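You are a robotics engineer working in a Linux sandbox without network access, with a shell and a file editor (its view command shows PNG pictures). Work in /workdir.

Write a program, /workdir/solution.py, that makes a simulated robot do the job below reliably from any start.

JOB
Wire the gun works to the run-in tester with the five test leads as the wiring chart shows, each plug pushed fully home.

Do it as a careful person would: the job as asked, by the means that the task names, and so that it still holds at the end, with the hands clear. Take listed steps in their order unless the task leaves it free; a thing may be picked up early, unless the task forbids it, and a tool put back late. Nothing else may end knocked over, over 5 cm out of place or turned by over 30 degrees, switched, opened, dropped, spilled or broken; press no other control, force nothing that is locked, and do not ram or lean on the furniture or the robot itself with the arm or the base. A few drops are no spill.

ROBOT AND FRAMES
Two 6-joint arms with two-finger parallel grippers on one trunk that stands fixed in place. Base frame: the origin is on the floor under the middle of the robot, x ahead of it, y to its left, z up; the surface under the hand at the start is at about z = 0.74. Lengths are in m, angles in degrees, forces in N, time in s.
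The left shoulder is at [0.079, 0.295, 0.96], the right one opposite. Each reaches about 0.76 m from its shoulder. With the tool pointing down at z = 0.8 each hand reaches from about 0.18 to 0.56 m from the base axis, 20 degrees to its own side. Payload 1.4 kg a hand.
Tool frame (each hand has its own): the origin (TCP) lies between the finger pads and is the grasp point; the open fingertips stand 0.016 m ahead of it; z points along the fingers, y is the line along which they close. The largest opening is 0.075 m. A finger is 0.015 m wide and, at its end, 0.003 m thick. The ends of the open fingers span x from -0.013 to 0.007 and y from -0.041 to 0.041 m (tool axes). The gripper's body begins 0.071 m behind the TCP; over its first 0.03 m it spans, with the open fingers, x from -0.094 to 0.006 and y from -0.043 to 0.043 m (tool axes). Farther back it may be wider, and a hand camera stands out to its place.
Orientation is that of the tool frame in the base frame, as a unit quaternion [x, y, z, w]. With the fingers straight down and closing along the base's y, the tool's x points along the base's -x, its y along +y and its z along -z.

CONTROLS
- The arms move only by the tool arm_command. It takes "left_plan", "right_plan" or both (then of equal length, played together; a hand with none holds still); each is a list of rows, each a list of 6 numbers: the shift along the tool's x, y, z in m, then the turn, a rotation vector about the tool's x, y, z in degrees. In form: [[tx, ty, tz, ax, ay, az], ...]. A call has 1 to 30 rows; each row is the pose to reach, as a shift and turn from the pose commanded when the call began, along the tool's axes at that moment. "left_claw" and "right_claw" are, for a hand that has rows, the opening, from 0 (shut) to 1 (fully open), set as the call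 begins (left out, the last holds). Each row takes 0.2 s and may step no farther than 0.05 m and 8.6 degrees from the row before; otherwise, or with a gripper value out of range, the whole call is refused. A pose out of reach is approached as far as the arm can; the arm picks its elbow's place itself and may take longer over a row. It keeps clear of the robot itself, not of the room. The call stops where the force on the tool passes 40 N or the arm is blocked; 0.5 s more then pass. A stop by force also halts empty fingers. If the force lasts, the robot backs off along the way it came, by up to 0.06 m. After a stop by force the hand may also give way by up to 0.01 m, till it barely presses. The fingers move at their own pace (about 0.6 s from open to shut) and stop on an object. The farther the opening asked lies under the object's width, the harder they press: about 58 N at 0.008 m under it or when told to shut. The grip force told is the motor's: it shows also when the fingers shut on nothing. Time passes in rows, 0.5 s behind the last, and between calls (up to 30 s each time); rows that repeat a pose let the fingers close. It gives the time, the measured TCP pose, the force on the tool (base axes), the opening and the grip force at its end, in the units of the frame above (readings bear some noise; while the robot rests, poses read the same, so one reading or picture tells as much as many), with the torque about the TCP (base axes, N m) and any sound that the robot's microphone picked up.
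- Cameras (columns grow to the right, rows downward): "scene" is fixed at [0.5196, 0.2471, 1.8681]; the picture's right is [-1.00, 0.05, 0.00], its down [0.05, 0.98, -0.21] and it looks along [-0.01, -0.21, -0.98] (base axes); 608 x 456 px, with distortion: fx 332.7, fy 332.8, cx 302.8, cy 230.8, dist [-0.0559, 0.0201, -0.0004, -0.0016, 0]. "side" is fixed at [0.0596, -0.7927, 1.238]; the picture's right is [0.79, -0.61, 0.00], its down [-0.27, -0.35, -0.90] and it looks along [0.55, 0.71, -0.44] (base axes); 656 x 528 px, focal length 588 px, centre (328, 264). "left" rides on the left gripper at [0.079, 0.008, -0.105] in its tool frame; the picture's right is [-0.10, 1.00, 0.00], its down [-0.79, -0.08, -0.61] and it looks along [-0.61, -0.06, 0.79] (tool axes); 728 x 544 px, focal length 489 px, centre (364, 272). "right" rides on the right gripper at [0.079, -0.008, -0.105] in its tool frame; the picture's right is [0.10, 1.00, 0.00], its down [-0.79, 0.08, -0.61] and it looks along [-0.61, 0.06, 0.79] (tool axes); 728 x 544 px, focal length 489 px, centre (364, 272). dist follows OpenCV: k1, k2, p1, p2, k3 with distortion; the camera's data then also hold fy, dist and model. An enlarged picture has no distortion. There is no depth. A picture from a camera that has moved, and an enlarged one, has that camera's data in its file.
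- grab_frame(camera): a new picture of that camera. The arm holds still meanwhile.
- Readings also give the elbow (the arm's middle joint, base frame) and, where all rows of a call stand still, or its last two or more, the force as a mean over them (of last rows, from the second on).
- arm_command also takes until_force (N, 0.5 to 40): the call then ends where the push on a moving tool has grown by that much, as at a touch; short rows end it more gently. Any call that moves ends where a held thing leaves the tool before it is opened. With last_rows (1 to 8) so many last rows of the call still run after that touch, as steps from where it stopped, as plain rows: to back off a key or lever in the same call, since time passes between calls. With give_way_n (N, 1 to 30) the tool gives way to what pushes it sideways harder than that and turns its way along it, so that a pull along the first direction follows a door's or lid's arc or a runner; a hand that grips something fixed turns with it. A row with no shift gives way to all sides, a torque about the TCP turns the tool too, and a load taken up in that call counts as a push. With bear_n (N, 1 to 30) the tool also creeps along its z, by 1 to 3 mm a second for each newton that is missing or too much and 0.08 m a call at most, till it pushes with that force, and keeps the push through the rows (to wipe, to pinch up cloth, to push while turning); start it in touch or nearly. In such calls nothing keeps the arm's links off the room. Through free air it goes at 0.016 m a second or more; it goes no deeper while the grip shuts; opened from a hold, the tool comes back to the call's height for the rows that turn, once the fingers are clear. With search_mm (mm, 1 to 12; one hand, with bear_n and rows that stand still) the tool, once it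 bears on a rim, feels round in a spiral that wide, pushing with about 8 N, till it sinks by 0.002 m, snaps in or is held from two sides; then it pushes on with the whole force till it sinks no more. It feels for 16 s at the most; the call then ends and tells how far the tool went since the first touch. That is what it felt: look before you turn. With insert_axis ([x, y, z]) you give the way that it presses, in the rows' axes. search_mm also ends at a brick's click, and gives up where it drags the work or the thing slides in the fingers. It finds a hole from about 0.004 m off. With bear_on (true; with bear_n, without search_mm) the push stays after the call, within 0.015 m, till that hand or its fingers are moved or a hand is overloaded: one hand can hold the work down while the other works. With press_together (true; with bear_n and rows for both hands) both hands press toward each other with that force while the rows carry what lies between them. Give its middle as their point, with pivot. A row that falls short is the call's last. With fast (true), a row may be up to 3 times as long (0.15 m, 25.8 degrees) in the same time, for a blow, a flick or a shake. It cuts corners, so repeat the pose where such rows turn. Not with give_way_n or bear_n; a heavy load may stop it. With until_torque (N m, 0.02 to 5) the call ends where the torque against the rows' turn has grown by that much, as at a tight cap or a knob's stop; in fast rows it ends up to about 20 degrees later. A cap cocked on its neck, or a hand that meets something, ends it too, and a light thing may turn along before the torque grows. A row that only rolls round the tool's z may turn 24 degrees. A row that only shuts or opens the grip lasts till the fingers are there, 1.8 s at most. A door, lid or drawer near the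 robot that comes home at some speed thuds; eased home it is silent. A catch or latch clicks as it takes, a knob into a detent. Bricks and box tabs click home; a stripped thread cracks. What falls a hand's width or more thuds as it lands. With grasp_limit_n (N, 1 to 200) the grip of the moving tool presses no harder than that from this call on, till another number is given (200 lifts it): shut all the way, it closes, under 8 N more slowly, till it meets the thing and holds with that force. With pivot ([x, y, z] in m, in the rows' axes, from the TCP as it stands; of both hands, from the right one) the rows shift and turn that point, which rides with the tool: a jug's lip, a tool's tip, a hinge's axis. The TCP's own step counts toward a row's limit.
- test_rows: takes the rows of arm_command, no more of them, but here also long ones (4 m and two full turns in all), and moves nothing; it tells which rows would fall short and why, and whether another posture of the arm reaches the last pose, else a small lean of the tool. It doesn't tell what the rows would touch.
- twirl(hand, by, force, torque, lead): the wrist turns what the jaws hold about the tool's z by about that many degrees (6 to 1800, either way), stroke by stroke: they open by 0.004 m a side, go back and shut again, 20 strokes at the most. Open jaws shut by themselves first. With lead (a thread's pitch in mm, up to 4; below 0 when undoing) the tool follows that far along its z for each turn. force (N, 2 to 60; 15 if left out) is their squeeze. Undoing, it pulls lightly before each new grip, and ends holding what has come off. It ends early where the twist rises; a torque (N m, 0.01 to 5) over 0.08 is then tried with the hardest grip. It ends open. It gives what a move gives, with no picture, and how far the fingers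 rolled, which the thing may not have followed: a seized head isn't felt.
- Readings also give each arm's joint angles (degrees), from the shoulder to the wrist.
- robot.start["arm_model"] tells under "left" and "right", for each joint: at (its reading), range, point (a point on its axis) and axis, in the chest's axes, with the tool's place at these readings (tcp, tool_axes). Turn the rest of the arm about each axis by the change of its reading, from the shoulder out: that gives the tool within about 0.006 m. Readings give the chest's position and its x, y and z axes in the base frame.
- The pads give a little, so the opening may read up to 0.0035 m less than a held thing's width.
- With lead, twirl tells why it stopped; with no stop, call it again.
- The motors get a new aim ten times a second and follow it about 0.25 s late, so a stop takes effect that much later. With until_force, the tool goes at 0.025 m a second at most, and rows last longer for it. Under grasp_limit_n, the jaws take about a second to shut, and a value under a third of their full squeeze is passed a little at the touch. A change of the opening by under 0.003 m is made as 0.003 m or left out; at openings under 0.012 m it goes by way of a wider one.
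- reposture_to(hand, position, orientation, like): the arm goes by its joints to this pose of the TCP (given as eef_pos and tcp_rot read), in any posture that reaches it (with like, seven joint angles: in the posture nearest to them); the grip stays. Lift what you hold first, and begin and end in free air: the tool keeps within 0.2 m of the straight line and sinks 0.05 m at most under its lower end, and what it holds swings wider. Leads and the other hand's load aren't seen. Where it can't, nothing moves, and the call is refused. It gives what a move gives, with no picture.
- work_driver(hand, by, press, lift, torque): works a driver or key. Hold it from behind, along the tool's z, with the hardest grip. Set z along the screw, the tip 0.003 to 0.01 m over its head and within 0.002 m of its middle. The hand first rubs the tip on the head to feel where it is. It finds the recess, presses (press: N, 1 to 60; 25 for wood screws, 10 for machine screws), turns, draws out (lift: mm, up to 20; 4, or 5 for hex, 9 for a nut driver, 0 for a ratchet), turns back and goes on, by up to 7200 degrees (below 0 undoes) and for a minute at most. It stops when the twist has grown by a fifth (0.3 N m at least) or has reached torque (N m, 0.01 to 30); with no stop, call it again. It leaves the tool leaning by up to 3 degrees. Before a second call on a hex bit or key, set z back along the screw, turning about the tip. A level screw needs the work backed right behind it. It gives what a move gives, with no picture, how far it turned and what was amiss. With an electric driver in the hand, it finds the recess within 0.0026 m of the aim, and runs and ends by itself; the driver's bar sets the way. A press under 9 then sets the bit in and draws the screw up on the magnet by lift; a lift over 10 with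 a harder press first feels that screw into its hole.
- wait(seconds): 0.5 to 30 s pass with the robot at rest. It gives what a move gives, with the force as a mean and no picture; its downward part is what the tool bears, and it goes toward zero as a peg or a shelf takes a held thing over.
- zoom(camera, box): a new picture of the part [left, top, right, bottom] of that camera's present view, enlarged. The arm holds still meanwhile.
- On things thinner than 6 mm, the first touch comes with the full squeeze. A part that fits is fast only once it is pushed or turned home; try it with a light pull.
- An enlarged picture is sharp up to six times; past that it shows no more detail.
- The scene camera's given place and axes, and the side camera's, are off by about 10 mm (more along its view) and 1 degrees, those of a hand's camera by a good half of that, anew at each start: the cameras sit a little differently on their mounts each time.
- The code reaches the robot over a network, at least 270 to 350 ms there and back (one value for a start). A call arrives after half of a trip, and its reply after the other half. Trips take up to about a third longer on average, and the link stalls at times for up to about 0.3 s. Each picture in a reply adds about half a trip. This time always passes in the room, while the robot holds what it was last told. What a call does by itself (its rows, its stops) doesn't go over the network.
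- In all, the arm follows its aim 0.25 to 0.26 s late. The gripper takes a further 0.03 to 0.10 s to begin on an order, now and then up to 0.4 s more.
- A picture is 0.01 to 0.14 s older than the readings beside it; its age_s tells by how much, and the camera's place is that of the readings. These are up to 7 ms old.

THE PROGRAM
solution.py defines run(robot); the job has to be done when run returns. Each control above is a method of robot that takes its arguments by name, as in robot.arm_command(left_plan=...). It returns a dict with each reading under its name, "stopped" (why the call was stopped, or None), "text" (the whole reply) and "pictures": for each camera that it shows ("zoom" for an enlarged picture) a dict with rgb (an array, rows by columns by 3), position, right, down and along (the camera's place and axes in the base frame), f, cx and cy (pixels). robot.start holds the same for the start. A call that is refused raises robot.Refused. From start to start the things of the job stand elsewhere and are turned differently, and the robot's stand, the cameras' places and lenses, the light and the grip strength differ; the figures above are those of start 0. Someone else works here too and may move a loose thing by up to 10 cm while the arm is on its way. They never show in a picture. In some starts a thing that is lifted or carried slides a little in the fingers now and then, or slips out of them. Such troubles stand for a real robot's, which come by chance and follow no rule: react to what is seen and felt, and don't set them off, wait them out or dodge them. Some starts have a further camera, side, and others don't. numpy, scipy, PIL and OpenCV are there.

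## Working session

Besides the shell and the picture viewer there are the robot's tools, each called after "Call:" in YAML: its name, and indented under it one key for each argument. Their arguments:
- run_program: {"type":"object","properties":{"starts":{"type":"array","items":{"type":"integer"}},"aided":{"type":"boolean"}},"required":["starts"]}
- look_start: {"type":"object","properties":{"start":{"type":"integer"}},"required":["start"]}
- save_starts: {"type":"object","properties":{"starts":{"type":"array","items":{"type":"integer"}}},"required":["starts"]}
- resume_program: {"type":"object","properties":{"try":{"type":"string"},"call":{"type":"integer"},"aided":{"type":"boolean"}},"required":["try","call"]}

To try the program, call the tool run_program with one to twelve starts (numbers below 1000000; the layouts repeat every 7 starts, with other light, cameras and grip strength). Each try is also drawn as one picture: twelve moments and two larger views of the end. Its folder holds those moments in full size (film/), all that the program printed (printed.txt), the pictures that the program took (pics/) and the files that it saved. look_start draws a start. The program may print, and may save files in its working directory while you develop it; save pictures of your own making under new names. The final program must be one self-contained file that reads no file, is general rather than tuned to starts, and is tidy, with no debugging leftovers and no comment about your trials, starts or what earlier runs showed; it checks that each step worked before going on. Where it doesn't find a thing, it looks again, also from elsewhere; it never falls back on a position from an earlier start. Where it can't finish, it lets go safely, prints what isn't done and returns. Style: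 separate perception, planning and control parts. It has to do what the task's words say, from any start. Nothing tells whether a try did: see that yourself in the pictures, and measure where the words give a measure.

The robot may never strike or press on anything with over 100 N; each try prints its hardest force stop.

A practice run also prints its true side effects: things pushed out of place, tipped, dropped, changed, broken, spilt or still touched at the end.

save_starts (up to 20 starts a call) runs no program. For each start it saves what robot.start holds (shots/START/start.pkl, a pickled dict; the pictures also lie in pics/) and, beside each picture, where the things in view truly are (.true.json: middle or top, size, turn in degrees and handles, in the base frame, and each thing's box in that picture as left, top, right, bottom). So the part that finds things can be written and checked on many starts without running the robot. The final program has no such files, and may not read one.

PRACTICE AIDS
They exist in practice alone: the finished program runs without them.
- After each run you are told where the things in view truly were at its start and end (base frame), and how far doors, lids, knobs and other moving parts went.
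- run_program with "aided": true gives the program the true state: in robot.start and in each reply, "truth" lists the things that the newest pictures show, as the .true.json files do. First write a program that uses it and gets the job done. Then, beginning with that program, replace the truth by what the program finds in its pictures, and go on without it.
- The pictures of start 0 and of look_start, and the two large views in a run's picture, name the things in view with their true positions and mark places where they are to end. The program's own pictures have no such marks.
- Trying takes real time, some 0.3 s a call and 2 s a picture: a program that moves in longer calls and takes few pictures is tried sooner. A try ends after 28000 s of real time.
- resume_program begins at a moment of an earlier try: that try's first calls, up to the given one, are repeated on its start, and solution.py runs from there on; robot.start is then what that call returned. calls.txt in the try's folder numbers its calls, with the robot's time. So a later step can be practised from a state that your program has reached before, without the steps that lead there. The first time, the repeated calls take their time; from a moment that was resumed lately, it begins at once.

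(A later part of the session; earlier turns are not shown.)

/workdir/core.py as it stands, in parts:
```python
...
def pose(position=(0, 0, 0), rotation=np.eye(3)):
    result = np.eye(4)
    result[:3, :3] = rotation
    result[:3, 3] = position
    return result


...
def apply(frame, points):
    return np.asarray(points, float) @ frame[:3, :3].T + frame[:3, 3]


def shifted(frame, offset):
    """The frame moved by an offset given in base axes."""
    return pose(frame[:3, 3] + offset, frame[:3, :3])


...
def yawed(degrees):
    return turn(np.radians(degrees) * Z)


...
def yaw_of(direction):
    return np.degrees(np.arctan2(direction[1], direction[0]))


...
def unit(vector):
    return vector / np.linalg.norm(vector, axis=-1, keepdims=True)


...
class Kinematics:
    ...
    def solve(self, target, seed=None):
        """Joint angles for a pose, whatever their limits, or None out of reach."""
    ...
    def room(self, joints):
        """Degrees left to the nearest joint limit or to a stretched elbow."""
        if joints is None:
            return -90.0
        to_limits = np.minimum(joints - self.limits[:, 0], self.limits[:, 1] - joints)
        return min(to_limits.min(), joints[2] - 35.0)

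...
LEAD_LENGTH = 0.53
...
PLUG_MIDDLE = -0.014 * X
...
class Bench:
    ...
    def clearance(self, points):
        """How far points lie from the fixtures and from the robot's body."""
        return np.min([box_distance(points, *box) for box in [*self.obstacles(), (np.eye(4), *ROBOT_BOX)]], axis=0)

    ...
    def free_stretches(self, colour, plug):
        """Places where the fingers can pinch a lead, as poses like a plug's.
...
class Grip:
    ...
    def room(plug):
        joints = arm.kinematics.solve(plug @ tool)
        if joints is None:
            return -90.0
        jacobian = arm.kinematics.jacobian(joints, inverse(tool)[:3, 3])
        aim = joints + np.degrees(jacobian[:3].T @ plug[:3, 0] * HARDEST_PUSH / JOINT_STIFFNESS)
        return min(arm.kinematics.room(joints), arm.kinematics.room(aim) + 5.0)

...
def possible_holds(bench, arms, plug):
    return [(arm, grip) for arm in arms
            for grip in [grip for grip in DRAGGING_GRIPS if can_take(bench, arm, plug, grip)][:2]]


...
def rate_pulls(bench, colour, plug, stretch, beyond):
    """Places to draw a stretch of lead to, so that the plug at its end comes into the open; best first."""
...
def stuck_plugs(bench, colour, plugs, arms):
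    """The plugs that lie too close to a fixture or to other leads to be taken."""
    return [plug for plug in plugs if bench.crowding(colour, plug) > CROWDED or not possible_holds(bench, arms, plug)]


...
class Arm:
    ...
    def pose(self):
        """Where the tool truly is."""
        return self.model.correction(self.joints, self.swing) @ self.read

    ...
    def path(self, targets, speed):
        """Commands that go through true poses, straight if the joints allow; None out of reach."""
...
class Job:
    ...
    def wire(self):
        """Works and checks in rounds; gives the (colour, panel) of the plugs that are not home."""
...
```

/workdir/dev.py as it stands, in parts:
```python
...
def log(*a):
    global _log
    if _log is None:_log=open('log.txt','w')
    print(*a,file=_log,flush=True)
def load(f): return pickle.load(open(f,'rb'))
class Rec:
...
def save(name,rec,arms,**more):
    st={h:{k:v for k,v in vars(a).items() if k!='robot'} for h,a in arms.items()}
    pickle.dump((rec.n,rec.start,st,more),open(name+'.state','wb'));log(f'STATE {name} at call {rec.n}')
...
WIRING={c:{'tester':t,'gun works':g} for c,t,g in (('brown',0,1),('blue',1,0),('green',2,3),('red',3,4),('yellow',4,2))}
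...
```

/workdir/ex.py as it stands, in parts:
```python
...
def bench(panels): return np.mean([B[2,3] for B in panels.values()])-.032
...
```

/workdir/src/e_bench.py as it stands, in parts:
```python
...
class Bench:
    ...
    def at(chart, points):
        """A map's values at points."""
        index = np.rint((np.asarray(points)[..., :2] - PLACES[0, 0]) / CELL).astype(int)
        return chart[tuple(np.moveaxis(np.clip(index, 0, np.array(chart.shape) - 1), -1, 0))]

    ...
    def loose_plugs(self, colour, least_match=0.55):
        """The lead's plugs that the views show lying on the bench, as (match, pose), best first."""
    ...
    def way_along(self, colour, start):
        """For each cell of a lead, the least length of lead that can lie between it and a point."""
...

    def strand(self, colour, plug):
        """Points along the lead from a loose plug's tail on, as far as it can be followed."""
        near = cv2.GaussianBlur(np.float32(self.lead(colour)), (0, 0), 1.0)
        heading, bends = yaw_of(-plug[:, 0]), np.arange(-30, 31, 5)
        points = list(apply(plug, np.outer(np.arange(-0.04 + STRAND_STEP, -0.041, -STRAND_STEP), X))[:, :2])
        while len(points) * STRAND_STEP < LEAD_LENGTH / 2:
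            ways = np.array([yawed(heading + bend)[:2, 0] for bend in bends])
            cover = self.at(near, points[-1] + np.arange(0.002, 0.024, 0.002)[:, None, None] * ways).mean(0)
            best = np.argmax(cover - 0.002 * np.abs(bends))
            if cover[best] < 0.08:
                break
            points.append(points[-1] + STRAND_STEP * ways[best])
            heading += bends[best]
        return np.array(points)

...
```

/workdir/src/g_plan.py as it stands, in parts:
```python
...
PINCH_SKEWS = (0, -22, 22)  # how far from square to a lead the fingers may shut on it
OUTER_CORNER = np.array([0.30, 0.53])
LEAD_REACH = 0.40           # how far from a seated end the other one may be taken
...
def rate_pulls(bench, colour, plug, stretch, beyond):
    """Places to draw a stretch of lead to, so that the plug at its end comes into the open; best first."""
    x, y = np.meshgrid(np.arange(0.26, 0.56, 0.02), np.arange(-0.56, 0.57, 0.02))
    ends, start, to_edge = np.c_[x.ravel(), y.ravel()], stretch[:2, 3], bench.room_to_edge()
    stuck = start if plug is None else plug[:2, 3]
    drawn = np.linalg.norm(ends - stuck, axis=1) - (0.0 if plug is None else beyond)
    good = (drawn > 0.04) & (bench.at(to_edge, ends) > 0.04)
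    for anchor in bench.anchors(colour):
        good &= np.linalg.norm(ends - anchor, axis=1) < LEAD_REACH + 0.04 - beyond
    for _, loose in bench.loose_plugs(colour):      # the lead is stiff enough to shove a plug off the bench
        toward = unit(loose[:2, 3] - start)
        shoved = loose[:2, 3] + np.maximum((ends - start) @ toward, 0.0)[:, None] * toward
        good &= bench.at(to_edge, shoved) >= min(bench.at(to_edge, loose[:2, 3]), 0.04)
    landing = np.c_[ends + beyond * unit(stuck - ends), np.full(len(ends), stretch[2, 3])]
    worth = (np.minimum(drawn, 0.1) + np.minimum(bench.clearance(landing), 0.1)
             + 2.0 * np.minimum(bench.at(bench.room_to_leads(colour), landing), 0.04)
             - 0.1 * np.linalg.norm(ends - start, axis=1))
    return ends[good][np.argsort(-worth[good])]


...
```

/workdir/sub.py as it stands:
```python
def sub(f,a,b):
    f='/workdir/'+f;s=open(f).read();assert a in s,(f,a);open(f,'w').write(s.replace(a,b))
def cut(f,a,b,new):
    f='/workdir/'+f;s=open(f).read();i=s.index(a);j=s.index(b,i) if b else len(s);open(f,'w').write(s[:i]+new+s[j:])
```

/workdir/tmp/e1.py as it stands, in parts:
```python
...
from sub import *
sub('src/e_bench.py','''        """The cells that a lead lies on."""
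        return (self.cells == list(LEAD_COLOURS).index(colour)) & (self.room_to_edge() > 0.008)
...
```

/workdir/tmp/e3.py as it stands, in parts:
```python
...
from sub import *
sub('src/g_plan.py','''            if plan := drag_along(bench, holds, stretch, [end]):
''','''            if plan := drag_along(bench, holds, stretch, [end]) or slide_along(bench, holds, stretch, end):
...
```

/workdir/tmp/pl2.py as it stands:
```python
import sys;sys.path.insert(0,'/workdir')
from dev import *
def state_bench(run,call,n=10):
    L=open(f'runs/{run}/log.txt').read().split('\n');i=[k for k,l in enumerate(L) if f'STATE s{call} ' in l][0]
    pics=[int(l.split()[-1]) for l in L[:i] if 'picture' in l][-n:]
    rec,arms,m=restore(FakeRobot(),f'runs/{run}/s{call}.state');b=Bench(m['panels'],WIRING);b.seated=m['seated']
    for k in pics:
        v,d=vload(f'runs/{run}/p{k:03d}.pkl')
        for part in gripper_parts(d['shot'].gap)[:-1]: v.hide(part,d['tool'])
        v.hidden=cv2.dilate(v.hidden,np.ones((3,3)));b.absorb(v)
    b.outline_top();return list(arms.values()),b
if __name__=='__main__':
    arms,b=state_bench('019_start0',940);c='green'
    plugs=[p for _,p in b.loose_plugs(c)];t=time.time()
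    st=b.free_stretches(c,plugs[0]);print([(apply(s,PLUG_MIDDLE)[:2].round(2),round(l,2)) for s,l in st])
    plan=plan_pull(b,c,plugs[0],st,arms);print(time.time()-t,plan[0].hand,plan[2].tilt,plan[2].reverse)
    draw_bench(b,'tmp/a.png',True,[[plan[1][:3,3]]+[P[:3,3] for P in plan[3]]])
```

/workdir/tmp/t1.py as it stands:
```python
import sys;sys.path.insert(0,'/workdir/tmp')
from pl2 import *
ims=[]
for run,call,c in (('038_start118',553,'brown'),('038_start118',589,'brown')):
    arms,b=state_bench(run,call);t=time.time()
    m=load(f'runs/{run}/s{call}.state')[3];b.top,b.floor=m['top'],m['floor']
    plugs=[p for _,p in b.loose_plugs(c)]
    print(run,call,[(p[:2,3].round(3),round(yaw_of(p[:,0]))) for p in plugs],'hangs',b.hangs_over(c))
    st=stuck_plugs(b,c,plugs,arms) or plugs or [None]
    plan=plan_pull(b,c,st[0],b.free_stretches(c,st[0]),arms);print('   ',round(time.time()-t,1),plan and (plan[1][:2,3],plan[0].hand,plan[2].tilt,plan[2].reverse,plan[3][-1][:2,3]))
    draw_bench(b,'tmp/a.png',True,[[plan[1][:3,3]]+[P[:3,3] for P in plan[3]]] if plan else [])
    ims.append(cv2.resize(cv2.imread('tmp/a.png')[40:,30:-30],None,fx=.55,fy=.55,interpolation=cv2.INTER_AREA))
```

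```bash
cd /workdir; export OMP_NUM_THREADS=1; cat > tmp/e4.py <<'E'
import sys;sys.path.insert(0,'/workdir')
from sub import *
sub('src/g_plan.py','''    for _, loose in bench.loose_plugs(colour):      # the lead is stiff enough to shove a plug off the bench
        toward = unit(loose[:2, 3] - start)
        shoved = loose[:2, 3] + np.maximum((ends - start) @ toward, 0.0)[:, None] * toward
        good &= bench.at(to_edge, shoved) >= min(bench.at(to_edge, loose[:2, 3]), 0.04)
''','''    for loose in bench.straight_ends(colour, start):        # which the stiff lead could shove off the bench
        shoved = loose + np.maximum((ends - start) @ unit(loose - start), 0.0)[:, None] * unit(loose - start)
        good &= bench.at(to_edge, shoved) >= min(bench.at(to_edge, loose), 0.04)
''')
sub('src/g_plan.py','''    good = (drawn > 0.04) & (bench.at(to_edge, ends) > 0.04)
''','''    good = (drawn > 0.04) & (bench.at(to_edge, ends) > 0.04) & (np.linalg.norm(ends - start, axis=1) < LONGEST_PULL)
''')
sub('src/g_plan.py','OUTER_CORNER =','LONGEST_PULL = 0.36\nOUTER_CORNER =')
sub('src/e_bench.py','''    def strand(self''','''    def straight_ends(self, colour, point):
        """Where those loose plugs lie to which the lead runs nearly straight from a point of it."""
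        ways = self.way_along(colour, point)
        ends = [apply(plug, PLUG_MIDDLE)[:2] for _, plug in self.loose_plugs(colour)]
        return [end for end in ends if self.at(ways, end) < np.linalg.norm(end - point) + 0.06]

    def strand(self''')
E
python3 tmp/e4.py; ./build.sh; python3 tmp/t1.py
```

```text
038_start118 553 [(array([ 0.463, -0.356]), 168), (array([ 0.473, -0.31 ]), 168)] hangs False
    7.4 None
038_start118 589 [(array([ 0.471, -0.306]), 162), (array([ 0.368, -0.526]), -162)] hangs False
    9.3 None
```

```bash
cd /workdir; export OMP_NUM_THREADS=1; cat > tmp/t4.py <<'E'
import sys;sys.path.insert(0,'/workdir/tmp')
from pl2 import *
for run,call,c in (('038_start118',589,'brown'),):
    arms,b=state_bench(run,call);t=time.time()
    m=load(f'runs/{run}/s{call}.state')[3];b.top,b.floor=m['top'],m['floor']
    plugs=[p for _,p in b.loose_plugs(c)];st=stuck_plugs(b,c,plugs,arms) or plugs
    for s,l in b.free_stretches(c,st[0])[2:8]:
        S=s@pose(PLUG_MIDDLE,yawed(22))@pose(-PLUG_MIDDLE);h=possible_holds(b,arms,S);e=rate_pulls(b,c,st[0],S,l)
        w=b.way_along(c,S[:2,3])
        print('  ',S[:2,3].round(2),round(yaw_of(S[:,0])),round(l,2),[(g.tilt,g.reverse) for a,g in h],len(e),e[:3].tolist(),b.straight_ends(c,S[:2,3]),[b.at(w,apply(p,PLUG_MIDDLE)) for p in plugs])
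        for a,g in h[:1]:
          for end in e[:2]:
            poses=[shifted(S,k*np.r_[end-S[:2,3],0]+DRAG_RISE*Z) for k in (.25,.5,.75,1)]
            print('      ',[round(b.clearance(apply(p@g.tool,HAND_POINTS)).min(),3) for p in poses],[round(a.kinematics.room(a.kinematics.solve(p@g.tool))) for p in poses])
E
python3 tmp/t4.py
```

```text
   [ 0.54 -0.33] 178 0.09 [] 119 [[0.3800000000000001, -0.05999999999999961], [0.5600000000000003, -0.41999999999999993], [0.40000000000000013, -0.05999999999999961]] [array([ 0.4842, -0.3103]), array([ 0.3808, -0.5219])] [np.float64(0.05805909657730348), np.float64(0.24721429939355205)]
   [ 0.55 -0.34] 174 0.11 [(12, True), (22, True)] 94 [[0.40000000000000013, -0.03999999999999959], [0.40000000000000013, -0.05999999999999961], [0.40000000000000013, -0.07999999999999963]] [array([ 0.4842, -0.3103]), array([ 0.3808, -0.5219])] [np.float64(0.07426020956517597), np.float64(0.25259256332829944)]
       [np.float64(-0.033), np.float64(-0.021), np.float64(-0.011), np.float64(-0.001)] [39, 49, 52, 49]
       [np.float64(-0.029), np.float64(-0.021), np.float64(-0.012), np.float64(-0.0)] [39, 50, 53, 51]
   [ 0.57 -0.34] 163 0.12 [(12, True), (22, True)] 74 [[0.42000000000000015, -0.03999999999999959], [0.42000000000000015, -0.019999999999999574], [0.42000000000000015, -0.05999999999999961]] [array([ 0.4842, -0.3103]), array([ 0.3808, -0.5219])] [np.float64(0.08851963202314724), np.float64(0.25783940792380416)]
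       [np.float64(-0.03), np.float64(-0.033), np.float64(-0.015), np.float64(-0.005)] [32, 43, 47, 45]
       [np.float64(-0.034), np.float64(-0.033), np.float64(-0.015), np.float64(0.006)] [32, 42, 45, 40]
   [ 0.58 -0.35] 157 0.14 [] 53 [[0.42000000000000015, -0.05999999999999961], [0.42000000000000015, -0.07999999999999963], [0.44000000000000017, -0.019999999999999574]] [array([ 0.4842, -0.3103]), array([ 0.3808, -0.5219])] [np.float64(0.10296916758899355), np.float64(0.26090526155446614)]
   [ 0.59 -0.36] 158 0.15 [(22, True), (33, True)] 34 [[0.5400000000000003, -0.05999999999999961], [0.4600000000000002, -0.03999999999999959], [0.44000000000000017, -0.07999999999999963]] [array([ 0.4842, -0.3103]), array([ 0.3808, -0.5219])] [np.float64(0.11881005811788262), np.float64(0.2623380317016358)]
       [np.float64(-0.025), np.float64(-0.035), np.float64(-0.039), np.float64(-0.042)] [29, 31, 25, 11]
       [np.float64(-0.023), np.float64(-0.042), np.float64(-0.03), np.float64(-0.015)] [39, 47, 48, 42]
   [ 0.6  -0.38] 160 0.17 [(22, True), (33, True)] 20 [[0.5400000000000003, -0.03999999999999959], [0.5600000000000003, -0.03999999999999959], [0.5200000000000002, -0.03999999999999959]] [array([ 0.4842, -0.3103]), array([ 0.3808, -0.5219])] [np.float64(0.1357008778865441), np.float64(0.265410301917276)]
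       [np.float64(-0.025), np.float64(-0.04), np.float64(-0.038), np.float64(-0.03)] [25, 27, 22, 3]
       [np.float64(-0.026), np.float64(-0.05), np.float64(-0.039), np.float64(-0.027)] [22, 22, 12, -90]
```

```bash
cd /workdir; export OMP_NUM_THREADS=1; cat > tmp/e5.py <<'E'
import sys;sys.path.insert(0,'/workdir')
from sub import *
cut('src/e_bench.py','    def straight_ends(','    def strand(self','')
cut('src/g_plan.py','    for loose in bench.straight_ends','    landing = ','''    for _, loose in bench.loose_plugs(colour):
        length = 0.0 if plug is None else beyond if loose is plug else LEAD_LENGTH - beyond
        place = loose[:2, 3]
        if np.linalg.norm(place - start) > length - 0.06:       # a straight lead can shove its plug off the bench
            shoved = place + np.maximum((ends - start) @ unit(place - start), 0.0)[:, None] * unit(place - start)
            good &= bench.at(to_edge, shoved) >= min(bench.at(to_edge, place), 0.04)
''')
E
python3 tmp/e5.py; ./build.sh; python3 tmp/t1.py
```

```text
038_start118 553 [(array([ 0.463, -0.356]), 168), (array([ 0.473, -0.31 ]), 168)] hangs False
    7.5 None
038_start118 589 [(array([ 0.471, -0.306]), 162), (array([ 0.368, -0.526]), -162)] hangs False
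    2.2 (array([ 0.5529, -0.3378]), 'right', 22, True, array([ 0.56, -0.5 ]))
```

```bash
cd /workdir; export OMP_NUM_THREADS=1; cat >> dev.py <<'E'
def full(robot,limit=1900):
    rec=Rec(robot);rec.limit=limit;rc=core.read_chart;wire=Job.wire
    def chart(arms,P,L):
        W=rc(arms,P,L);log('WIRING OK' if W==WIRING else f'WIRING WRONG {W}');save('survey',rec,arms,panels=P);return W
    def w(s):
        u=wire(s);log('END',u);return u
    core.read_chart=chart;Job.wire=w
    try: core.run(rec)
    except BaseException: log(traceback.format_exc())
E
cat > solution.py <<'E'
import sys;sys.path.insert(0,"/workdir")
from dev import *
def run(robot): full(robot)
E
cat build.sh; python3 -c "import solution"; rm -rf tmp/src_039; cp -r src tmp/src_039; df -h /workdir | tail -1
```

```text
#!/bin/bash
cd /workdir; cat src/*.py > core.py
/dev/vda        252G   30G   52G  37% /
```

Call:
run_program:
  starts: [125,126,127,128,129,130,131,132,133,134,135,136]

```text
start 125: the program ran to its end; ended at 62 s after 36 calls; force stops 0; side effects: none; picture: runs/039_start125/film.png
truly, at the start (base frame, m): brown test lead middle [0.644, -0.363, 0.743]; brown plug middle [0.49, -0.355, 0.747], turned 46.0 degrees; brown plug middle [0.5, -0.308, 0.747], turned 166.0 degrees; blue test lead middle [0.517, 0.291, 0.743]; blue plug middle [0.419, 0.177, 0.747], turned -52.0 degrees; blue plug middle [0.42, 0.225, 0.747], turned -1.0 degrees; green test lead middle [0.553, 0.428, 0.743]; green plug middle [0.435, 0.33, 0.747], turned 36.0 degrees; green plug middle [0.409, 0.37, 0.747], turned -156.0 degrees; red test lead middle [0.513, -0.281, 0.773]; red plug middle [0.381, -0.337, 0.747], turned 53.0 degrees; red plug middle [0.375, -0.289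, 0.747], turned 70.0 degrees; yellow test lead middle [0.544, 0.536, 0.743]; yellow plug middle [0.398, 0.483, 0.747], turned -152.0 degrees; yellow plug middle [0.39, 0.531, 0.747], turned -32.0 degrees; wiring chart middle [0.678, 0.004, 0.907], turned -95.0 degrees
truly, at the end (base frame, m): brown test lead middle [0.644, -0.363, 0.743]; brown plug middle [0.49, -0.355, 0.747], turned 46.0 degrees; brown plug middle [0.5, -0.308, 0.747], turned 166.0 degrees; blue test lead middle [0.517, 0.291, 0.743]; blue plug middle [0.419, 0.177, 0.747], turned -52.0 degrees; blue plug middle [0.42, 0.225, 0.747], turned -1.0 degrees; green test lead middle [0.553, 0.428, 0.743]; green plug middle [0.435, 0.33, 0.747], turned 36.0 degrees; green plug middle [0.409, 0.37, 0.747], turned -156.0 degrees; red test lead middle [0.513, -0.281, 0.773]; red plug middle [0.381, -0.337, 0.747], turned 53.0 degrees; red plug middle [0.375, -0.289, 0.747], turned 70.0 degrees; yellow test lead middle [0.544, 0.536, 0.743]; yellow plug middle [0.398, 0.483, 0.747], turned -152.0 degrees; yellow plug middle [0.39, 0.531, 0.747], turned -32.0 degrees
Not done: the wiring was broken off, as the left camera could not be set against the panels.

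start 126: the program ran to its end; ended at 1436 s after 799 calls; force stops 0; side effects: none; picture: runs/039_start126/film.png
truly, at the start (base frame, m): brown test lead middle [0.541, -0.326, 0.743]; brown plug middle [0.388, -0.349, 0.747], turned 36.0 degrees; brown plug middle [0.388, -0.301, 0.747], turned 40.0 degrees; blue test lead middle [0.532, 0.314, 0.749]; blue plug middle [0.389, 0.269, 0.747], turned 49.0 degrees; blue plug middle [0.378, 0.316, 0.747], turned 11.0 degrees; green test lead middle [0.62, 0.291, 0.743]; green plug middle [0.465, 0.284, 0.747], turned 59.0 degrees; green plug middle [0.471, 0.332, 0.747], turned 52.0 degrees; red test lead middle [0.546, -0.43, 0.743]; red plug middle [0.392, -0.436, 0.747], turned -27.0 degrees; red plug middle [0.397, -0.388, 0.747], turned -69.0 degrees; yellow test lead middle [0.63, 0.448, 0.743]; yellow plug middle [0.48, 0.416, 0.747], turned 3.0 degrees; yellow plug middle [0.477, 0.464, 0.747], turned -59.0 degrees; wiring chart middle [0.692, 0.004, 0.907], turned -89.0 degrees
truly, at the end (base frame, m): brown test lead middle [0.34, 0.051, 0.756]; brown plug middle [0.467, 0.213, 0.776], turned 90.0 degrees; brown plug middle [0.467, -0.111, 0.776], turned -19.0 degrees; blue test lead middle [0.328, 0.068, 0.756]; blue plug middle [0.467, 0.169, 0.776], turned -73.0 degrees; blue plug middle [0.467, -0.067, 0.776], turned -71.0 degrees; green test lead middle [0.372, -0.041, 0.762]; green plug middle [0.467, 0.125, 0.776], turned -47.0 degrees; green plug middle [0.466, -0.199, 0.776], turned -91.0 degrees; red test lead middle [0.339, -0.083, 0.755]; red plug middle [0.467, 0.081, 0.776], turned -73.0 degrees; red plug middle [0.467, -0.243, 0.776], turned -73.0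 degrees; yellow test lead middle [0.335, -0.051, 0.759]; yellow plug middle [0.467, -0.155, 0.776], turned -96.0 degrees; yellow plug middle [0.467, 0.037, 0.776], turned -66.0 degrees
Trying again, as the green lead is no longer where it was.
Trying again, as the left hand is held back.

start 127: the program ran to its end; ended at 1679 s after 924 calls; force stops 0; side effects: none; picture: runs/039_start127/film.png
truly, at the start (base frame, m): brown test lead middle [0.588, -0.315, 0.743]; brown plug middle [0.441, -0.362, 0.747], turned 45.0 degrees; brown plug middle [0.433, -0.315, 0.747], turned 49.0 degrees; blue test lead middle [0.534, 0.293, 0.743]; blue plug middle [0.43, 0.186, 0.747], turned -42.0 degrees; blue plug middle [0.429, 0.234, 0.747], turned -5.0 degrees; green test lead middle [0.581, 0.413, 0.743]; green plug middle [0.438, 0.356, 0.747], turned 50.0 degrees; green plug middle [0.427, 0.403, 0.747], turned 54.0 degrees; red test lead middle [0.526, -0.542, 0.743]; red plug middle [0.389, -0.473, 0.747], turned 33.0 degrees; red plug middle [0.417, -0.434, 0.747], turned -72.0 degrees; yellow test lead middle [0.522, 0.527, 0.743]; yellow plug middle [0.381, 0.464, 0.747], turned 15.0 degrees; yellow plug middle [0.368, 0.51, 0.747], turned -47.0 degrees
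truly, at the end (base frame, m): brown test lead middle [0.342, 0.046, 0.751]; brown plug middle [0.467, 0.213, 0.776], turned 89.0 degrees; brown plug middle [0.467, -0.111, 0.776], turned 18.0 degrees; blue test lead middle [0.389, 0.028, 0.751]; blue plug middle [0.467, -0.067, 0.776], turned -122.0 degrees; blue plug middle [0.467, 0.169, 0.776], turned -94.0 degrees; green test lead middle [0.386, -0.034, 0.761]; green plug middle [0.467, 0.125, 0.776], turned -74.0 degrees; green plug middle [0.466, -0.199, 0.776], turned -93.0 degrees; red test lead middle [0.37, -0.082, 0.755]; red plug middle [0.467, -0.243, 0.776], turned -70.0 degrees; red plug middle [0.467, 0.081, 0.776], turned -73.0 degrees; yellow test lead middle [0.341, -0.052, 0.765]; yellow plug middle [0.467, 0.037, 0.776], turned -81.0 degrees; yellow plug middle [0.467, -0.155, 0.776], turned -90.0 degrees
Trying again, as the left hand is held back.
Trying again, as the left hand is held back.
Trying again, as the green lead is no longer where it was.
Trying again, as the green lead is no longer where it was.

start 128: the program ran to its end; ended at 1572 s after 863 calls; force stops 0; side effects: none; picture: runs/039_start128/film.png
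truly, at the start (base frame, m): brown test lead middle [0.493, -0.415, 0.744]; brown plug middle [0.361, -0.371, 0.747], turned -52.0 degrees; brown plug middle [0.384, -0.329, 0.747], turned -39.0 degrees; blue test lead middle [0.566, 0.3, 0.743]; blue plug middle [0.406, 0.311, 0.747], turned 83.0 degrees; blue plug middle [0.43, 0.356, 0.747], turned -10.0 degrees; green test lead middle [0.678, 0.343, 0.743]; green plug middle [0.529, 0.302, 0.747], turned 20.0 degrees; green plug middle [0.524, 0.36, 0.747], turned 68.0 degrees; red test lead middle [0.688, -0.357, 0.743]; red plug middle [0.572, -0.459, 0.747], turned 65.0 degrees; red plug middle [0.546, -0.419, 0.747], turned -137.0 degrees; yellow test lead middle [0.536, 0.412, 0.743]; yellow plug middle [0.381, 0.44, 0.747], turned -57.0 degrees; yellow plug middle [0.408, 0.48, 0.747], turned -9.0 degrees
truly, at the end (base frame, m): brown test lead middle [0.363, 0.014, 0.751]; brown plug middle [0.467, 0.213, 0.776], turned 89.0 degrees; brown plug middle [0.467, -0.111, 0.776], turned 22.0 degrees; blue test lead middle [0.384, 0.12, 0.754]; blue plug middle [0.467, 0.169, 0.776], turned -82.0 degrees; blue plug middle [0.467, -0.067, 0.776], turned -58.0 degrees; green test lead middle [0.339, -0.039, 0.754]; green plug middle [0.467, 0.125, 0.776], turned -75.0 degrees; green plug middle [0.467, -0.199, 0.776], turned -92.0 degrees; red test lead middle [0.373, -0.083, 0.761]; red plug middle [0.467, 0.081, 0.776], turned -81.0 degrees; red plug middle [0.467, -0.243, 0.776], turned 88.0 degrees; yellow test lead middle [0.355, -0.07, 0.758]; yellow plug middle [0.467, 0.037, 0.776], turned -73.0 degrees; yellow plug middle [0.467, -0.155, 0.776], turned -91.0 degrees

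start 129: the program ran to its end; ended at 2096 s after 1124 calls; force stops 0; side effects: none; picture: runs/039_start129/film.png
truly, at the start (base frame, m): brown test lead middle [0.571, -0.321, 0.743]; brown plug middle [0.42, -0.353, 0.747], turned 39.0 degrees; brown plug middle [0.418, -0.305, 0.747], turned 43.0 degrees; blue test lead middle [0.571, 0.308, 0.743]; blue plug middle [0.418, 0.323, 0.747], turned 7.0 degrees; blue plug middle [0.43, 0.37, 0.747], turned 64.0 degrees; green test lead middle [0.68, 0.399, 0.744]; green plug middle [0.527, 0.371, 0.747], turned 114.0 degrees; green plug middle [0.528, 0.419, 0.747], turned 18.0 degrees; red test lead middle [0.656, -0.408, 0.743]; red plug middle [0.532, -0.5, 0.747], turned 7.0 degrees; red plug middle [0.51, -0.457, 0.747], turned -35.0 degrees; yellow test lead middle [0.616, 0.459, 0.743]; yellow plug middle [0.465, 0.484, 0.747], turned -25.0 degrees; yellow plug middle [0.478, 0.53, 0.747], turned -109.0 degrees; wiring chart middle [0.73, 0.002, 0.907], turned -93.0 degrees
truly, at the end (base frame, m): brown test lead middle [0.34, 0.047, 0.752]; brown plug middle [0.467, 0.213, 0.776], turned 89.0 degrees; brown plug middle [0.467, -0.111, 0.776], turned 20.0 degrees; blue test lead middle [0.327, 0.041, 0.751]; blue plug middle [0.467, 0.169, 0.776], turned -82.0 degrees; blue plug middle [0.467, -0.067, 0.776], turned -48.0 degrees; green test lead middle [0.367, -0.003, 0.76]; green plug middle [0.466, 0.125, 0.776], turned -107.0 degrees; green plug middle [0.467, -0.199, 0.776], turned -88.0 degrees; red test lead middle [0.407, -0.024, 0.768]; red plug middle [0.466, 0.081, 0.776], turned -57.0 degrees; red plug middle [0.467, -0.243, 0.776], turned -89.0 degrees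; yellow test lead middle [0.381, -0.056, 0.782]; yellow plug middle [0.467, 0.037, 0.776], turned -28.0 degrees; yellow plug middle [0.467, -0.155, 0.776], turned 90.0 degrees
Trying again, as the yellow lead would not follow.
Trying again, as the yellow plug is not properly between the fingers.
Trying again, as the yellow lead would not follow.
Trying again, as the yellow lead is no longer where it was.
Trying again, as the yellow lead is no longer where it was.
Trying again, as the yellow plug is no longer where it was.
Left for later, as the yellow lead would not go into the gun works.
Trying again, as the yellow plug would not come out of the tester.
Trying again, as the yellow plug is no longer where it was.
Trying again, as the yellow plug is no longer where it was.

start 130: the program ran to its end; ended at 1526 s after 831 calls; force stops 1, the hardest at 50 N; side effects: none; picture: runs/039_start130/film.png
truly, at the start (base frame, m): brown test lead middle [0.572, -0.324, 0.743]; brown plug middle [0.429, -0.337, 0.747], turned -23.0 degrees; brown plug middle [0.418, -0.29, 0.747], turned 113.0 degrees; blue test lead middle [0.535, 0.282, 0.744]; blue plug middle [0.379, 0.269, 0.747], turned -128.0 degrees; blue plug middle [0.401, 0.312, 0.747], turned -3.0 degrees; green test lead middle [0.557, 0.35, 0.743]; green plug middle [0.407, 0.385, 0.747], turned 26.0 degrees; green plug middle [0.425, 0.43, 0.747], turned 19.0 degrees; red test lead middle [0.587, -0.445, 0.743]; red plug middle [0.442, -0.499, 0.747], turned -9.0 degrees; red plug middle [0.433, -0.452, 0.747], turned -51.0 degrees; yellow test lead middle [0.622, 0.45, 0.743]; yellow plug middle [0.485, 0.521, 0.747], turned -36.0 degrees; yellow plug middle [0.513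, 0.56, 0.747], turned -99.0 degrees
truly, at the end (base frame, m): brown test lead middle [0.344, 0.059, 0.751]; brown plug middle [0.467, 0.213, 0.776], turned 89.0 degrees; brown plug middle [0.467, -0.111, 0.776], turned -57.0 degrees; blue test lead middle [0.349, 0.052, 0.752]; blue plug middle [0.467, -0.067, 0.776], turned 5.0 degrees; blue plug middle [0.467, 0.169, 0.776], turned -48.0 degrees; green test lead middle [0.389, -0.039, 0.759]; green plug middle [0.467, 0.125, 0.776], turned -67.0 degrees; green plug middle [0.467, -0.199, 0.776], turned -86.0 degrees; red test lead middle [0.34, -0.085, 0.753]; red plug middle [0.467, 0.081, 0.776], turned -42.0 degrees; red plug middle [0.467, -0.243, 0.776], turned -63.0 degrees; yellow test lead middle [0.383, -0.092, 0.775]; yellow plug middle [0.467, -0.155, 0.776], turned -31.0 degrees; yellow plug middle [0.467, 0.037, 0.776], turned 164.0 degrees
Trying again, as the right hand was stopped on its way.

start 131: the program ran to its end; ended at 1420 s after 784 calls; force stops 0; side effects: none; picture: runs/039_start131/film.png
truly, at the start (base frame, m): brown test lead middle [0.557, -0.385, 0.743]; brown plug middle [0.406, -0.357, 0.747], turned 65.0 degrees; brown plug middle [0.421, -0.313, 0.747], turned 83.0 degrees; blue test lead middle [0.538, 0.199, 0.773]; blue plug middle [0.413, 0.241, 0.747], turned 74.0 degrees; blue plug middle [0.435, 0.284, 0.747], turned -42.0 degrees; green test lead middle [0.638, 0.323, 0.743]; green plug middle [0.484, 0.333, 0.747], turned 24.0 degrees; green plug middle [0.495, 0.38, 0.747], turned 28.0 degrees; red test lead middle [0.604, -0.435, 0.743]; red plug middle [0.459, -0.489, 0.747], turned 170.0 degrees; red plug middle [0.451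, -0.443, 0.747], turned -6.0 degrees; yellow test lead middle [0.522, 0.546, 0.743]; yellow plug middle [0.377, 0.493, 0.747], turned 11.0 degrees; yellow plug middle [0.368, 0.54, 0.747], turned -51.0 degrees
truly, at the end (base frame, m): brown test lead middle [0.422, 0.062, 0.756]; brown plug middle [0.467, -0.111, 0.776], turned -91.0 degrees; brown plug middle [0.467, 0.212, 0.776], turned 90.0 degrees; blue test lead middle [0.449, 0.002, 0.785]; blue plug middle [0.467, 0.169, 0.776], turned 89.0 degrees; blue plug middle [0.467, -0.067, 0.776], turned 80.0 degrees; green test lead middle [0.372, -0.027, 0.762]; green plug middle [0.467, 0.125, 0.776], turned -62.0 degrees; green plug middle [0.467, -0.199, 0.776], turned -91.0 degrees; red test lead middle [0.407, -0.03, 0.757]; red plug middle [0.467, -0.243, 0.776], turned -91.0 degrees; red plug middle [0.467, 0.081, 0.776], turned -86.0 degrees; yellow test lead middle [0.357, -0.045, 0.758]; yellow plug middle [0.467, 0.037, 0.776], turned -87.0 degrees; yellow plug middle [0.467, -0.155, 0.776], turned -94.0 degrees

start 132: the program ran to its end; ended at 1695 s after 952 calls; force stops 1, the hardest at 48 N; side effects: none; picture: runs/039_start132/film.png
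truly, at the start (base frame, m): brown test lead middle [0.644, -0.363, 0.743]; brown plug middle [0.49, -0.355, 0.747], turned 46.0 degrees; brown plug middle [0.5, -0.308, 0.747], turned 166.0 degrees; blue test lead middle [0.517, 0.29, 0.743]; blue plug middle [0.419, 0.177, 0.747], turned -52.0 degrees; blue plug middle [0.42, 0.225, 0.747], turned -1.0 degrees; green test lead middle [0.553, 0.428, 0.743]; green plug middle [0.435, 0.329, 0.747], turned 36.0 degrees; green plug middle [0.409, 0.37, 0.747], turned -156.0 degrees; red test lead middle [0.513, -0.281, 0.773]; red plug middle [0.381, -0.337, 0.747], turned 53.0 degrees; red plug middle [0.375, -0.29, 0.747], turned 70.0 degrees; yellow test lead middle [0.544, 0.536, 0.743]; yellow plug middle [0.398, 0.483, 0.747], turned -152.0 degrees; yellow plug middle [0.39, 0.531, 0.747], turned -32.0 degrees; wiring chart middle [0.678, 0.004, 0.907], turned -95.0 degrees
truly, at the end (base frame, m): brown test lead middle [0.398, 0.068, 0.76]; brown plug middle [0.467, -0.111, 0.776], turned -74.0 degrees; brown plug middle [0.467, 0.213, 0.776], turned 89.0 degrees; blue test lead middle [0.362, 0.034, 0.752]; blue plug middle [0.467, -0.067, 0.776], turned -50.0 degrees; blue plug middle [0.467, 0.169, 0.776], turned 10.0 degrees; green test lead middle [0.347, -0.03, 0.759]; green plug middle [0.467, -0.199, 0.776], turned -92.0 degrees; green plug middle [0.467, 0.125, 0.776], turned -86.0 degrees; red test lead middle [0.344, -0.095, 0.752]; red plug middle [0.467, 0.081, 0.776], turned -26.0 degrees; red plug middle [0.467, -0.243, 0.776], turned 89.0 degrees; yellow test lead middle [0.359, -0.034, 0.767]; yellow plug middle [0.467, 0.037, 0.776], turned -71.0 degrees; yellow plug middle [0.467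, -0.155, 0.776], turned -91.0 degrees
Left for later, as the green lead hangs over the bench's edge.

start 133: the program ran to its end; ended at 1626 s after 908 calls; force stops 0; side effects: ri green lead a on the floor; ri green lead b on the floor; picture: runs/039_start133/film.png
truly, at the start (base frame, m): brown test lead middle [0.541, -0.326, 0.743]; brown plug middle [0.388, -0.349, 0.747], turned 36.0 degrees; brown plug middle [0.388, -0.301, 0.747], turned 40.0 degrees; blue test lead middle [0.532, 0.314, 0.749]; blue plug middle [0.389, 0.269, 0.747], turned 49.0 degrees; blue plug middle [0.378, 0.316, 0.747], turned 11.0 degrees; green test lead middle [0.62, 0.291, 0.743]; green plug middle [0.465, 0.284, 0.747], turned 59.0 degrees; green plug middle [0.471, 0.332, 0.747], turned 52.0 degrees; red test lead middle [0.546, -0.43, 0.743]; red plug middle [0.392, -0.436, 0.747], turned -27.0 degrees; red plug middle [0.397, -0.388, 0.747], turned -69.0 degrees; yellow test lead middle [0.63, 0.448, 0.743]; yellow plug middle [0.48, 0.416, 0.747], turned 3.0 degrees; yellow plug middle [0.477, 0.464, 0.747], turned -59.0 degrees; wiring chart middle [0.692, 0.004, 0.907], turned -89.0 degrees
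truly, at the end (base frame, m): brown test lead middle [0.339, 0.049, 0.757]; brown plug middle [0.467, 0.213, 0.776], turned 90.0 degrees; brown plug middle [0.467, -0.111, 0.776], turned -8.0 degrees; blue test lead middle [0.332, 0.073, 0.755]; blue plug middle [0.467, 0.169, 0.776], turned -66.0 degrees; blue plug middle [0.467, -0.067, 0.776], turned -66.0 degrees; green test lead middle [0.387, 0.625, 0.003]; green plug middle [0.33, 0.791, 0.007], turned 87.0 degrees; green plug middle [0.352, 0.728, 0.007], turned 140.0 degrees; red test lead middle [0.381, -0.075, 0.762]; red plug middle [0.467, 0.081, 0.776], turned -86.0 degrees; red plug middle [0.467, -0.243, 0.776], turned -73.0 degrees; yellow test lead middle [0.344, -0.046, 0.764]; yellow plug middle [0.467, 0.037, 0.776], turned -86.0 degrees; yellow plug middle [0.467, -0.155, 0.776], turned -90.0 degrees
Left for later, as the green lead hangs over the bench's edge.
Left for later, as no plug of the green lead can be taken.
Left for later, as no plug of the green lead can be taken.
Left for later, as no plug of the green lead can be taken.
Left for later, as no plug of the green lead can be taken.
Left for later, as no plug of the green lead can be taken.
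Not done: the green lead is not plugged fully home in the gun works.
Not done: the green lead is not plugged fully home in the tester.

start 134: the program ran to its end; ended at 147 s after 88 calls; force stops 0; side effects: none; picture: runs/039_start134/film.png
truly, at the start (base frame, m): brown test lead middle [0.588, -0.315, 0.743]; brown plug middle [0.441, -0.362, 0.747], turned 45.0 degrees; brown plug middle [0.433, -0.315, 0.747], turned 49.0 degrees; blue test lead middle [0.534, 0.293, 0.743]; blue plug middle [0.43, 0.186, 0.747], turned -42.0 degrees; blue plug middle [0.429, 0.234, 0.747], turned -5.0 degrees; green test lead middle [0.581, 0.413, 0.743]; green plug middle [0.438, 0.356, 0.747], turned 50.0 degrees; green plug middle [0.427, 0.403, 0.747], turned 54.0 degrees; red test lead middle [0.526, -0.542, 0.743]; red plug middle [0.389, -0.472, 0.747], turned 33.0 degrees; red plug middle [0.417, -0.434, 0.747], turned -72.0 degrees; yellow test lead middle [0.522, 0.527, 0.743]; yellow plug middle [0.381, 0.464, 0.747], turned 15.0 degrees; yellow plug middle [0.368, 0.51, 0.747], turned -47.0 degrees
truly, at the end (base frame, m): brown test lead middle [0.588, -0.315, 0.743]; brown plug middle [0.441, -0.362, 0.747], turned 45.0 degrees; brown plug middle [0.433, -0.315, 0.747], turned 49.0 degrees; blue test lead middle [0.534, 0.293, 0.743]; blue plug middle [0.43, 0.186, 0.747], turned -42.0 degrees; blue plug middle [0.429, 0.234, 0.747], turned -5.0 degrees; green test lead middle [0.581, 0.413, 0.743]; green plug middle [0.438, 0.356, 0.747], turned 50.0 degrees; green plug middle [0.427, 0.403, 0.747], turned 54.0 degrees; red test lead middle [0.526, -0.542, 0.743]; red plug middle [0.389, -0.472, 0.747], turned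 33.0 degrees; red plug middle [0.417, -0.434, 0.747], turned -72.0 degrees; yellow test lead middle [0.522, 0.527, 0.743]; yellow plug middle [0.381, 0.464, 0.747], turned 15.0 degrees; yellow plug middle [0.368, 0.51, 0.747], turned -47.0 degrees
Not done: the wiring was broken off, as the wiring chart could not be read.

start 135: the program ran to its end; ended at 1532 s after 836 calls; force stops 0; side effects: none; picture: runs/039_start135/film.png
truly, at the start (base frame, m): brown test lead middle [0.493, -0.415, 0.744]; brown plug middle [0.361, -0.371, 0.747], turned -52.0 degrees; brown plug middle [0.384, -0.329, 0.747], turned -39.0 degrees; blue test lead middle [0.566, 0.3, 0.743]; blue plug middle [0.406, 0.311, 0.747], turned 83.0 degrees; blue plug middle [0.43, 0.356, 0.747], turned -10.0 degrees; green test lead middle [0.678, 0.343, 0.743]; green plug middle [0.529, 0.302, 0.747], turned 20.0 degrees; green plug middle [0.524, 0.361, 0.747], turned 68.0 degrees; red test lead middle [0.688, -0.357, 0.743]; red plug middle [0.572, -0.459, 0.747], turned 65.0 degrees; red plug middle [0.547, -0.419, 0.747], turned -137.0 degrees; yellow test lead middle [0.536, 0.412, 0.743]; yellow plug middle [0.381, 0.441, 0.747], turned -57.0 degrees; yellow plug middle [0.408, 0.48, 0.747], turned -9.0 degrees
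truly, at the end (base frame, m): brown test lead middle [0.352, 0.026, 0.75]; brown plug middle [0.467, 0.213, 0.776], turned 90.0 degrees; brown plug middle [0.467, -0.111, 0.776], turned 74.0 degrees; blue test lead middle [0.396, 0.113, 0.759]; blue plug middle [0.467, 0.169, 0.776], turned -90.0 degrees; blue plug middle [0.467, -0.067, 0.776], turned -85.0 degrees; green test lead middle [0.379, -0.044, 0.767]; green plug middle [0.467, -0.199, 0.776], turned -91.0 degrees; green plug middle [0.467, 0.125, 0.776], turned 103.0 degrees; red test lead middle [0.383, -0.121, 0.758]; red plug middle [0.467, 0.081, 0.776], turned -76.0 degrees; red plug middle [0.467, -0.243, 0.776], turned -43.0 degrees; yellow test lead middle [0.365, -0.07, 0.755]; yellow plug middle [0.467, 0.037, 0.776], turned -72.0 degrees; yellow plug middle [0.467, -0.155, 0.776], turned -91.0 degrees
Trying again, as the green lead is no longer where it was.

start 136: the program ran to its end; ended at 1372 s after 726 calls; force stops 0; side effects: none; picture: runs/039_start136/film.png
truly, at the start (base frame, m): brown test lead middle [0.571, -0.321, 0.743]; brown plug middle [0.42, -0.353, 0.747], turned 39.0 degrees; brown plug middle [0.418, -0.305, 0.747], turned 43.0 degrees; blue test lead middle [0.571, 0.308, 0.743]; blue plug middle [0.418, 0.323, 0.747], turned 7.0 degrees; blue plug middle [0.43, 0.37, 0.747], turned 64.0 degrees; green test lead middle [0.68, 0.399, 0.744]; green plug middle [0.527, 0.371, 0.747], turned 114.0 degrees; green plug middle [0.528, 0.419, 0.747], turned 18.0 degrees; red test lead middle [0.656, -0.408, 0.743]; red plug middle [0.532, -0.5, 0.747], turned 7.0 degrees; red plug middle [0.51, -0.457, 0.747], turned -35.0 degrees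; yellow test lead middle [0.616, 0.459, 0.743]; yellow plug middle [0.465, 0.484, 0.747], turned -25.0 degrees; yellow plug middle [0.478, 0.53, 0.747], turned -109.0 degrees
truly, at the end (base frame, m): brown test lead middle [0.34, 0.05, 0.752]; brown plug middle [0.467, 0.213, 0.776], turned 89.0 degrees; brown plug middle [0.467, -0.111, 0.776], turned 41.0 degrees; blue test lead middle [0.326, 0.048, 0.753]; blue plug middle [0.467, 0.169, 0.776], turned -77.0 degrees; blue plug middle [0.467, -0.067, 0.776], turned -66.0 degrees; green test lead middle [0.339, -0.035, 0.754]; green plug middle [0.467, 0.125, 0.776], turned -76.0 degrees; green plug middle [0.467, -0.199, 0.776], turned -90.0 degrees; red test lead middle [0.385, -0.077, 0.765]; red plug middle [0.467, 0.081, 0.776], turned -95.0 degrees; red plug middle [0.467, -0.243, 0.776], turned -71.0 degrees; yellow test lead middle [0.337, -0.06, 0.761]; yellow plug middle [0.467, -0.155, 0.776], turned -97.0 degrees; yellow plug middle [0.467, 0.037, 0.776], turned -50.0 degrees
```

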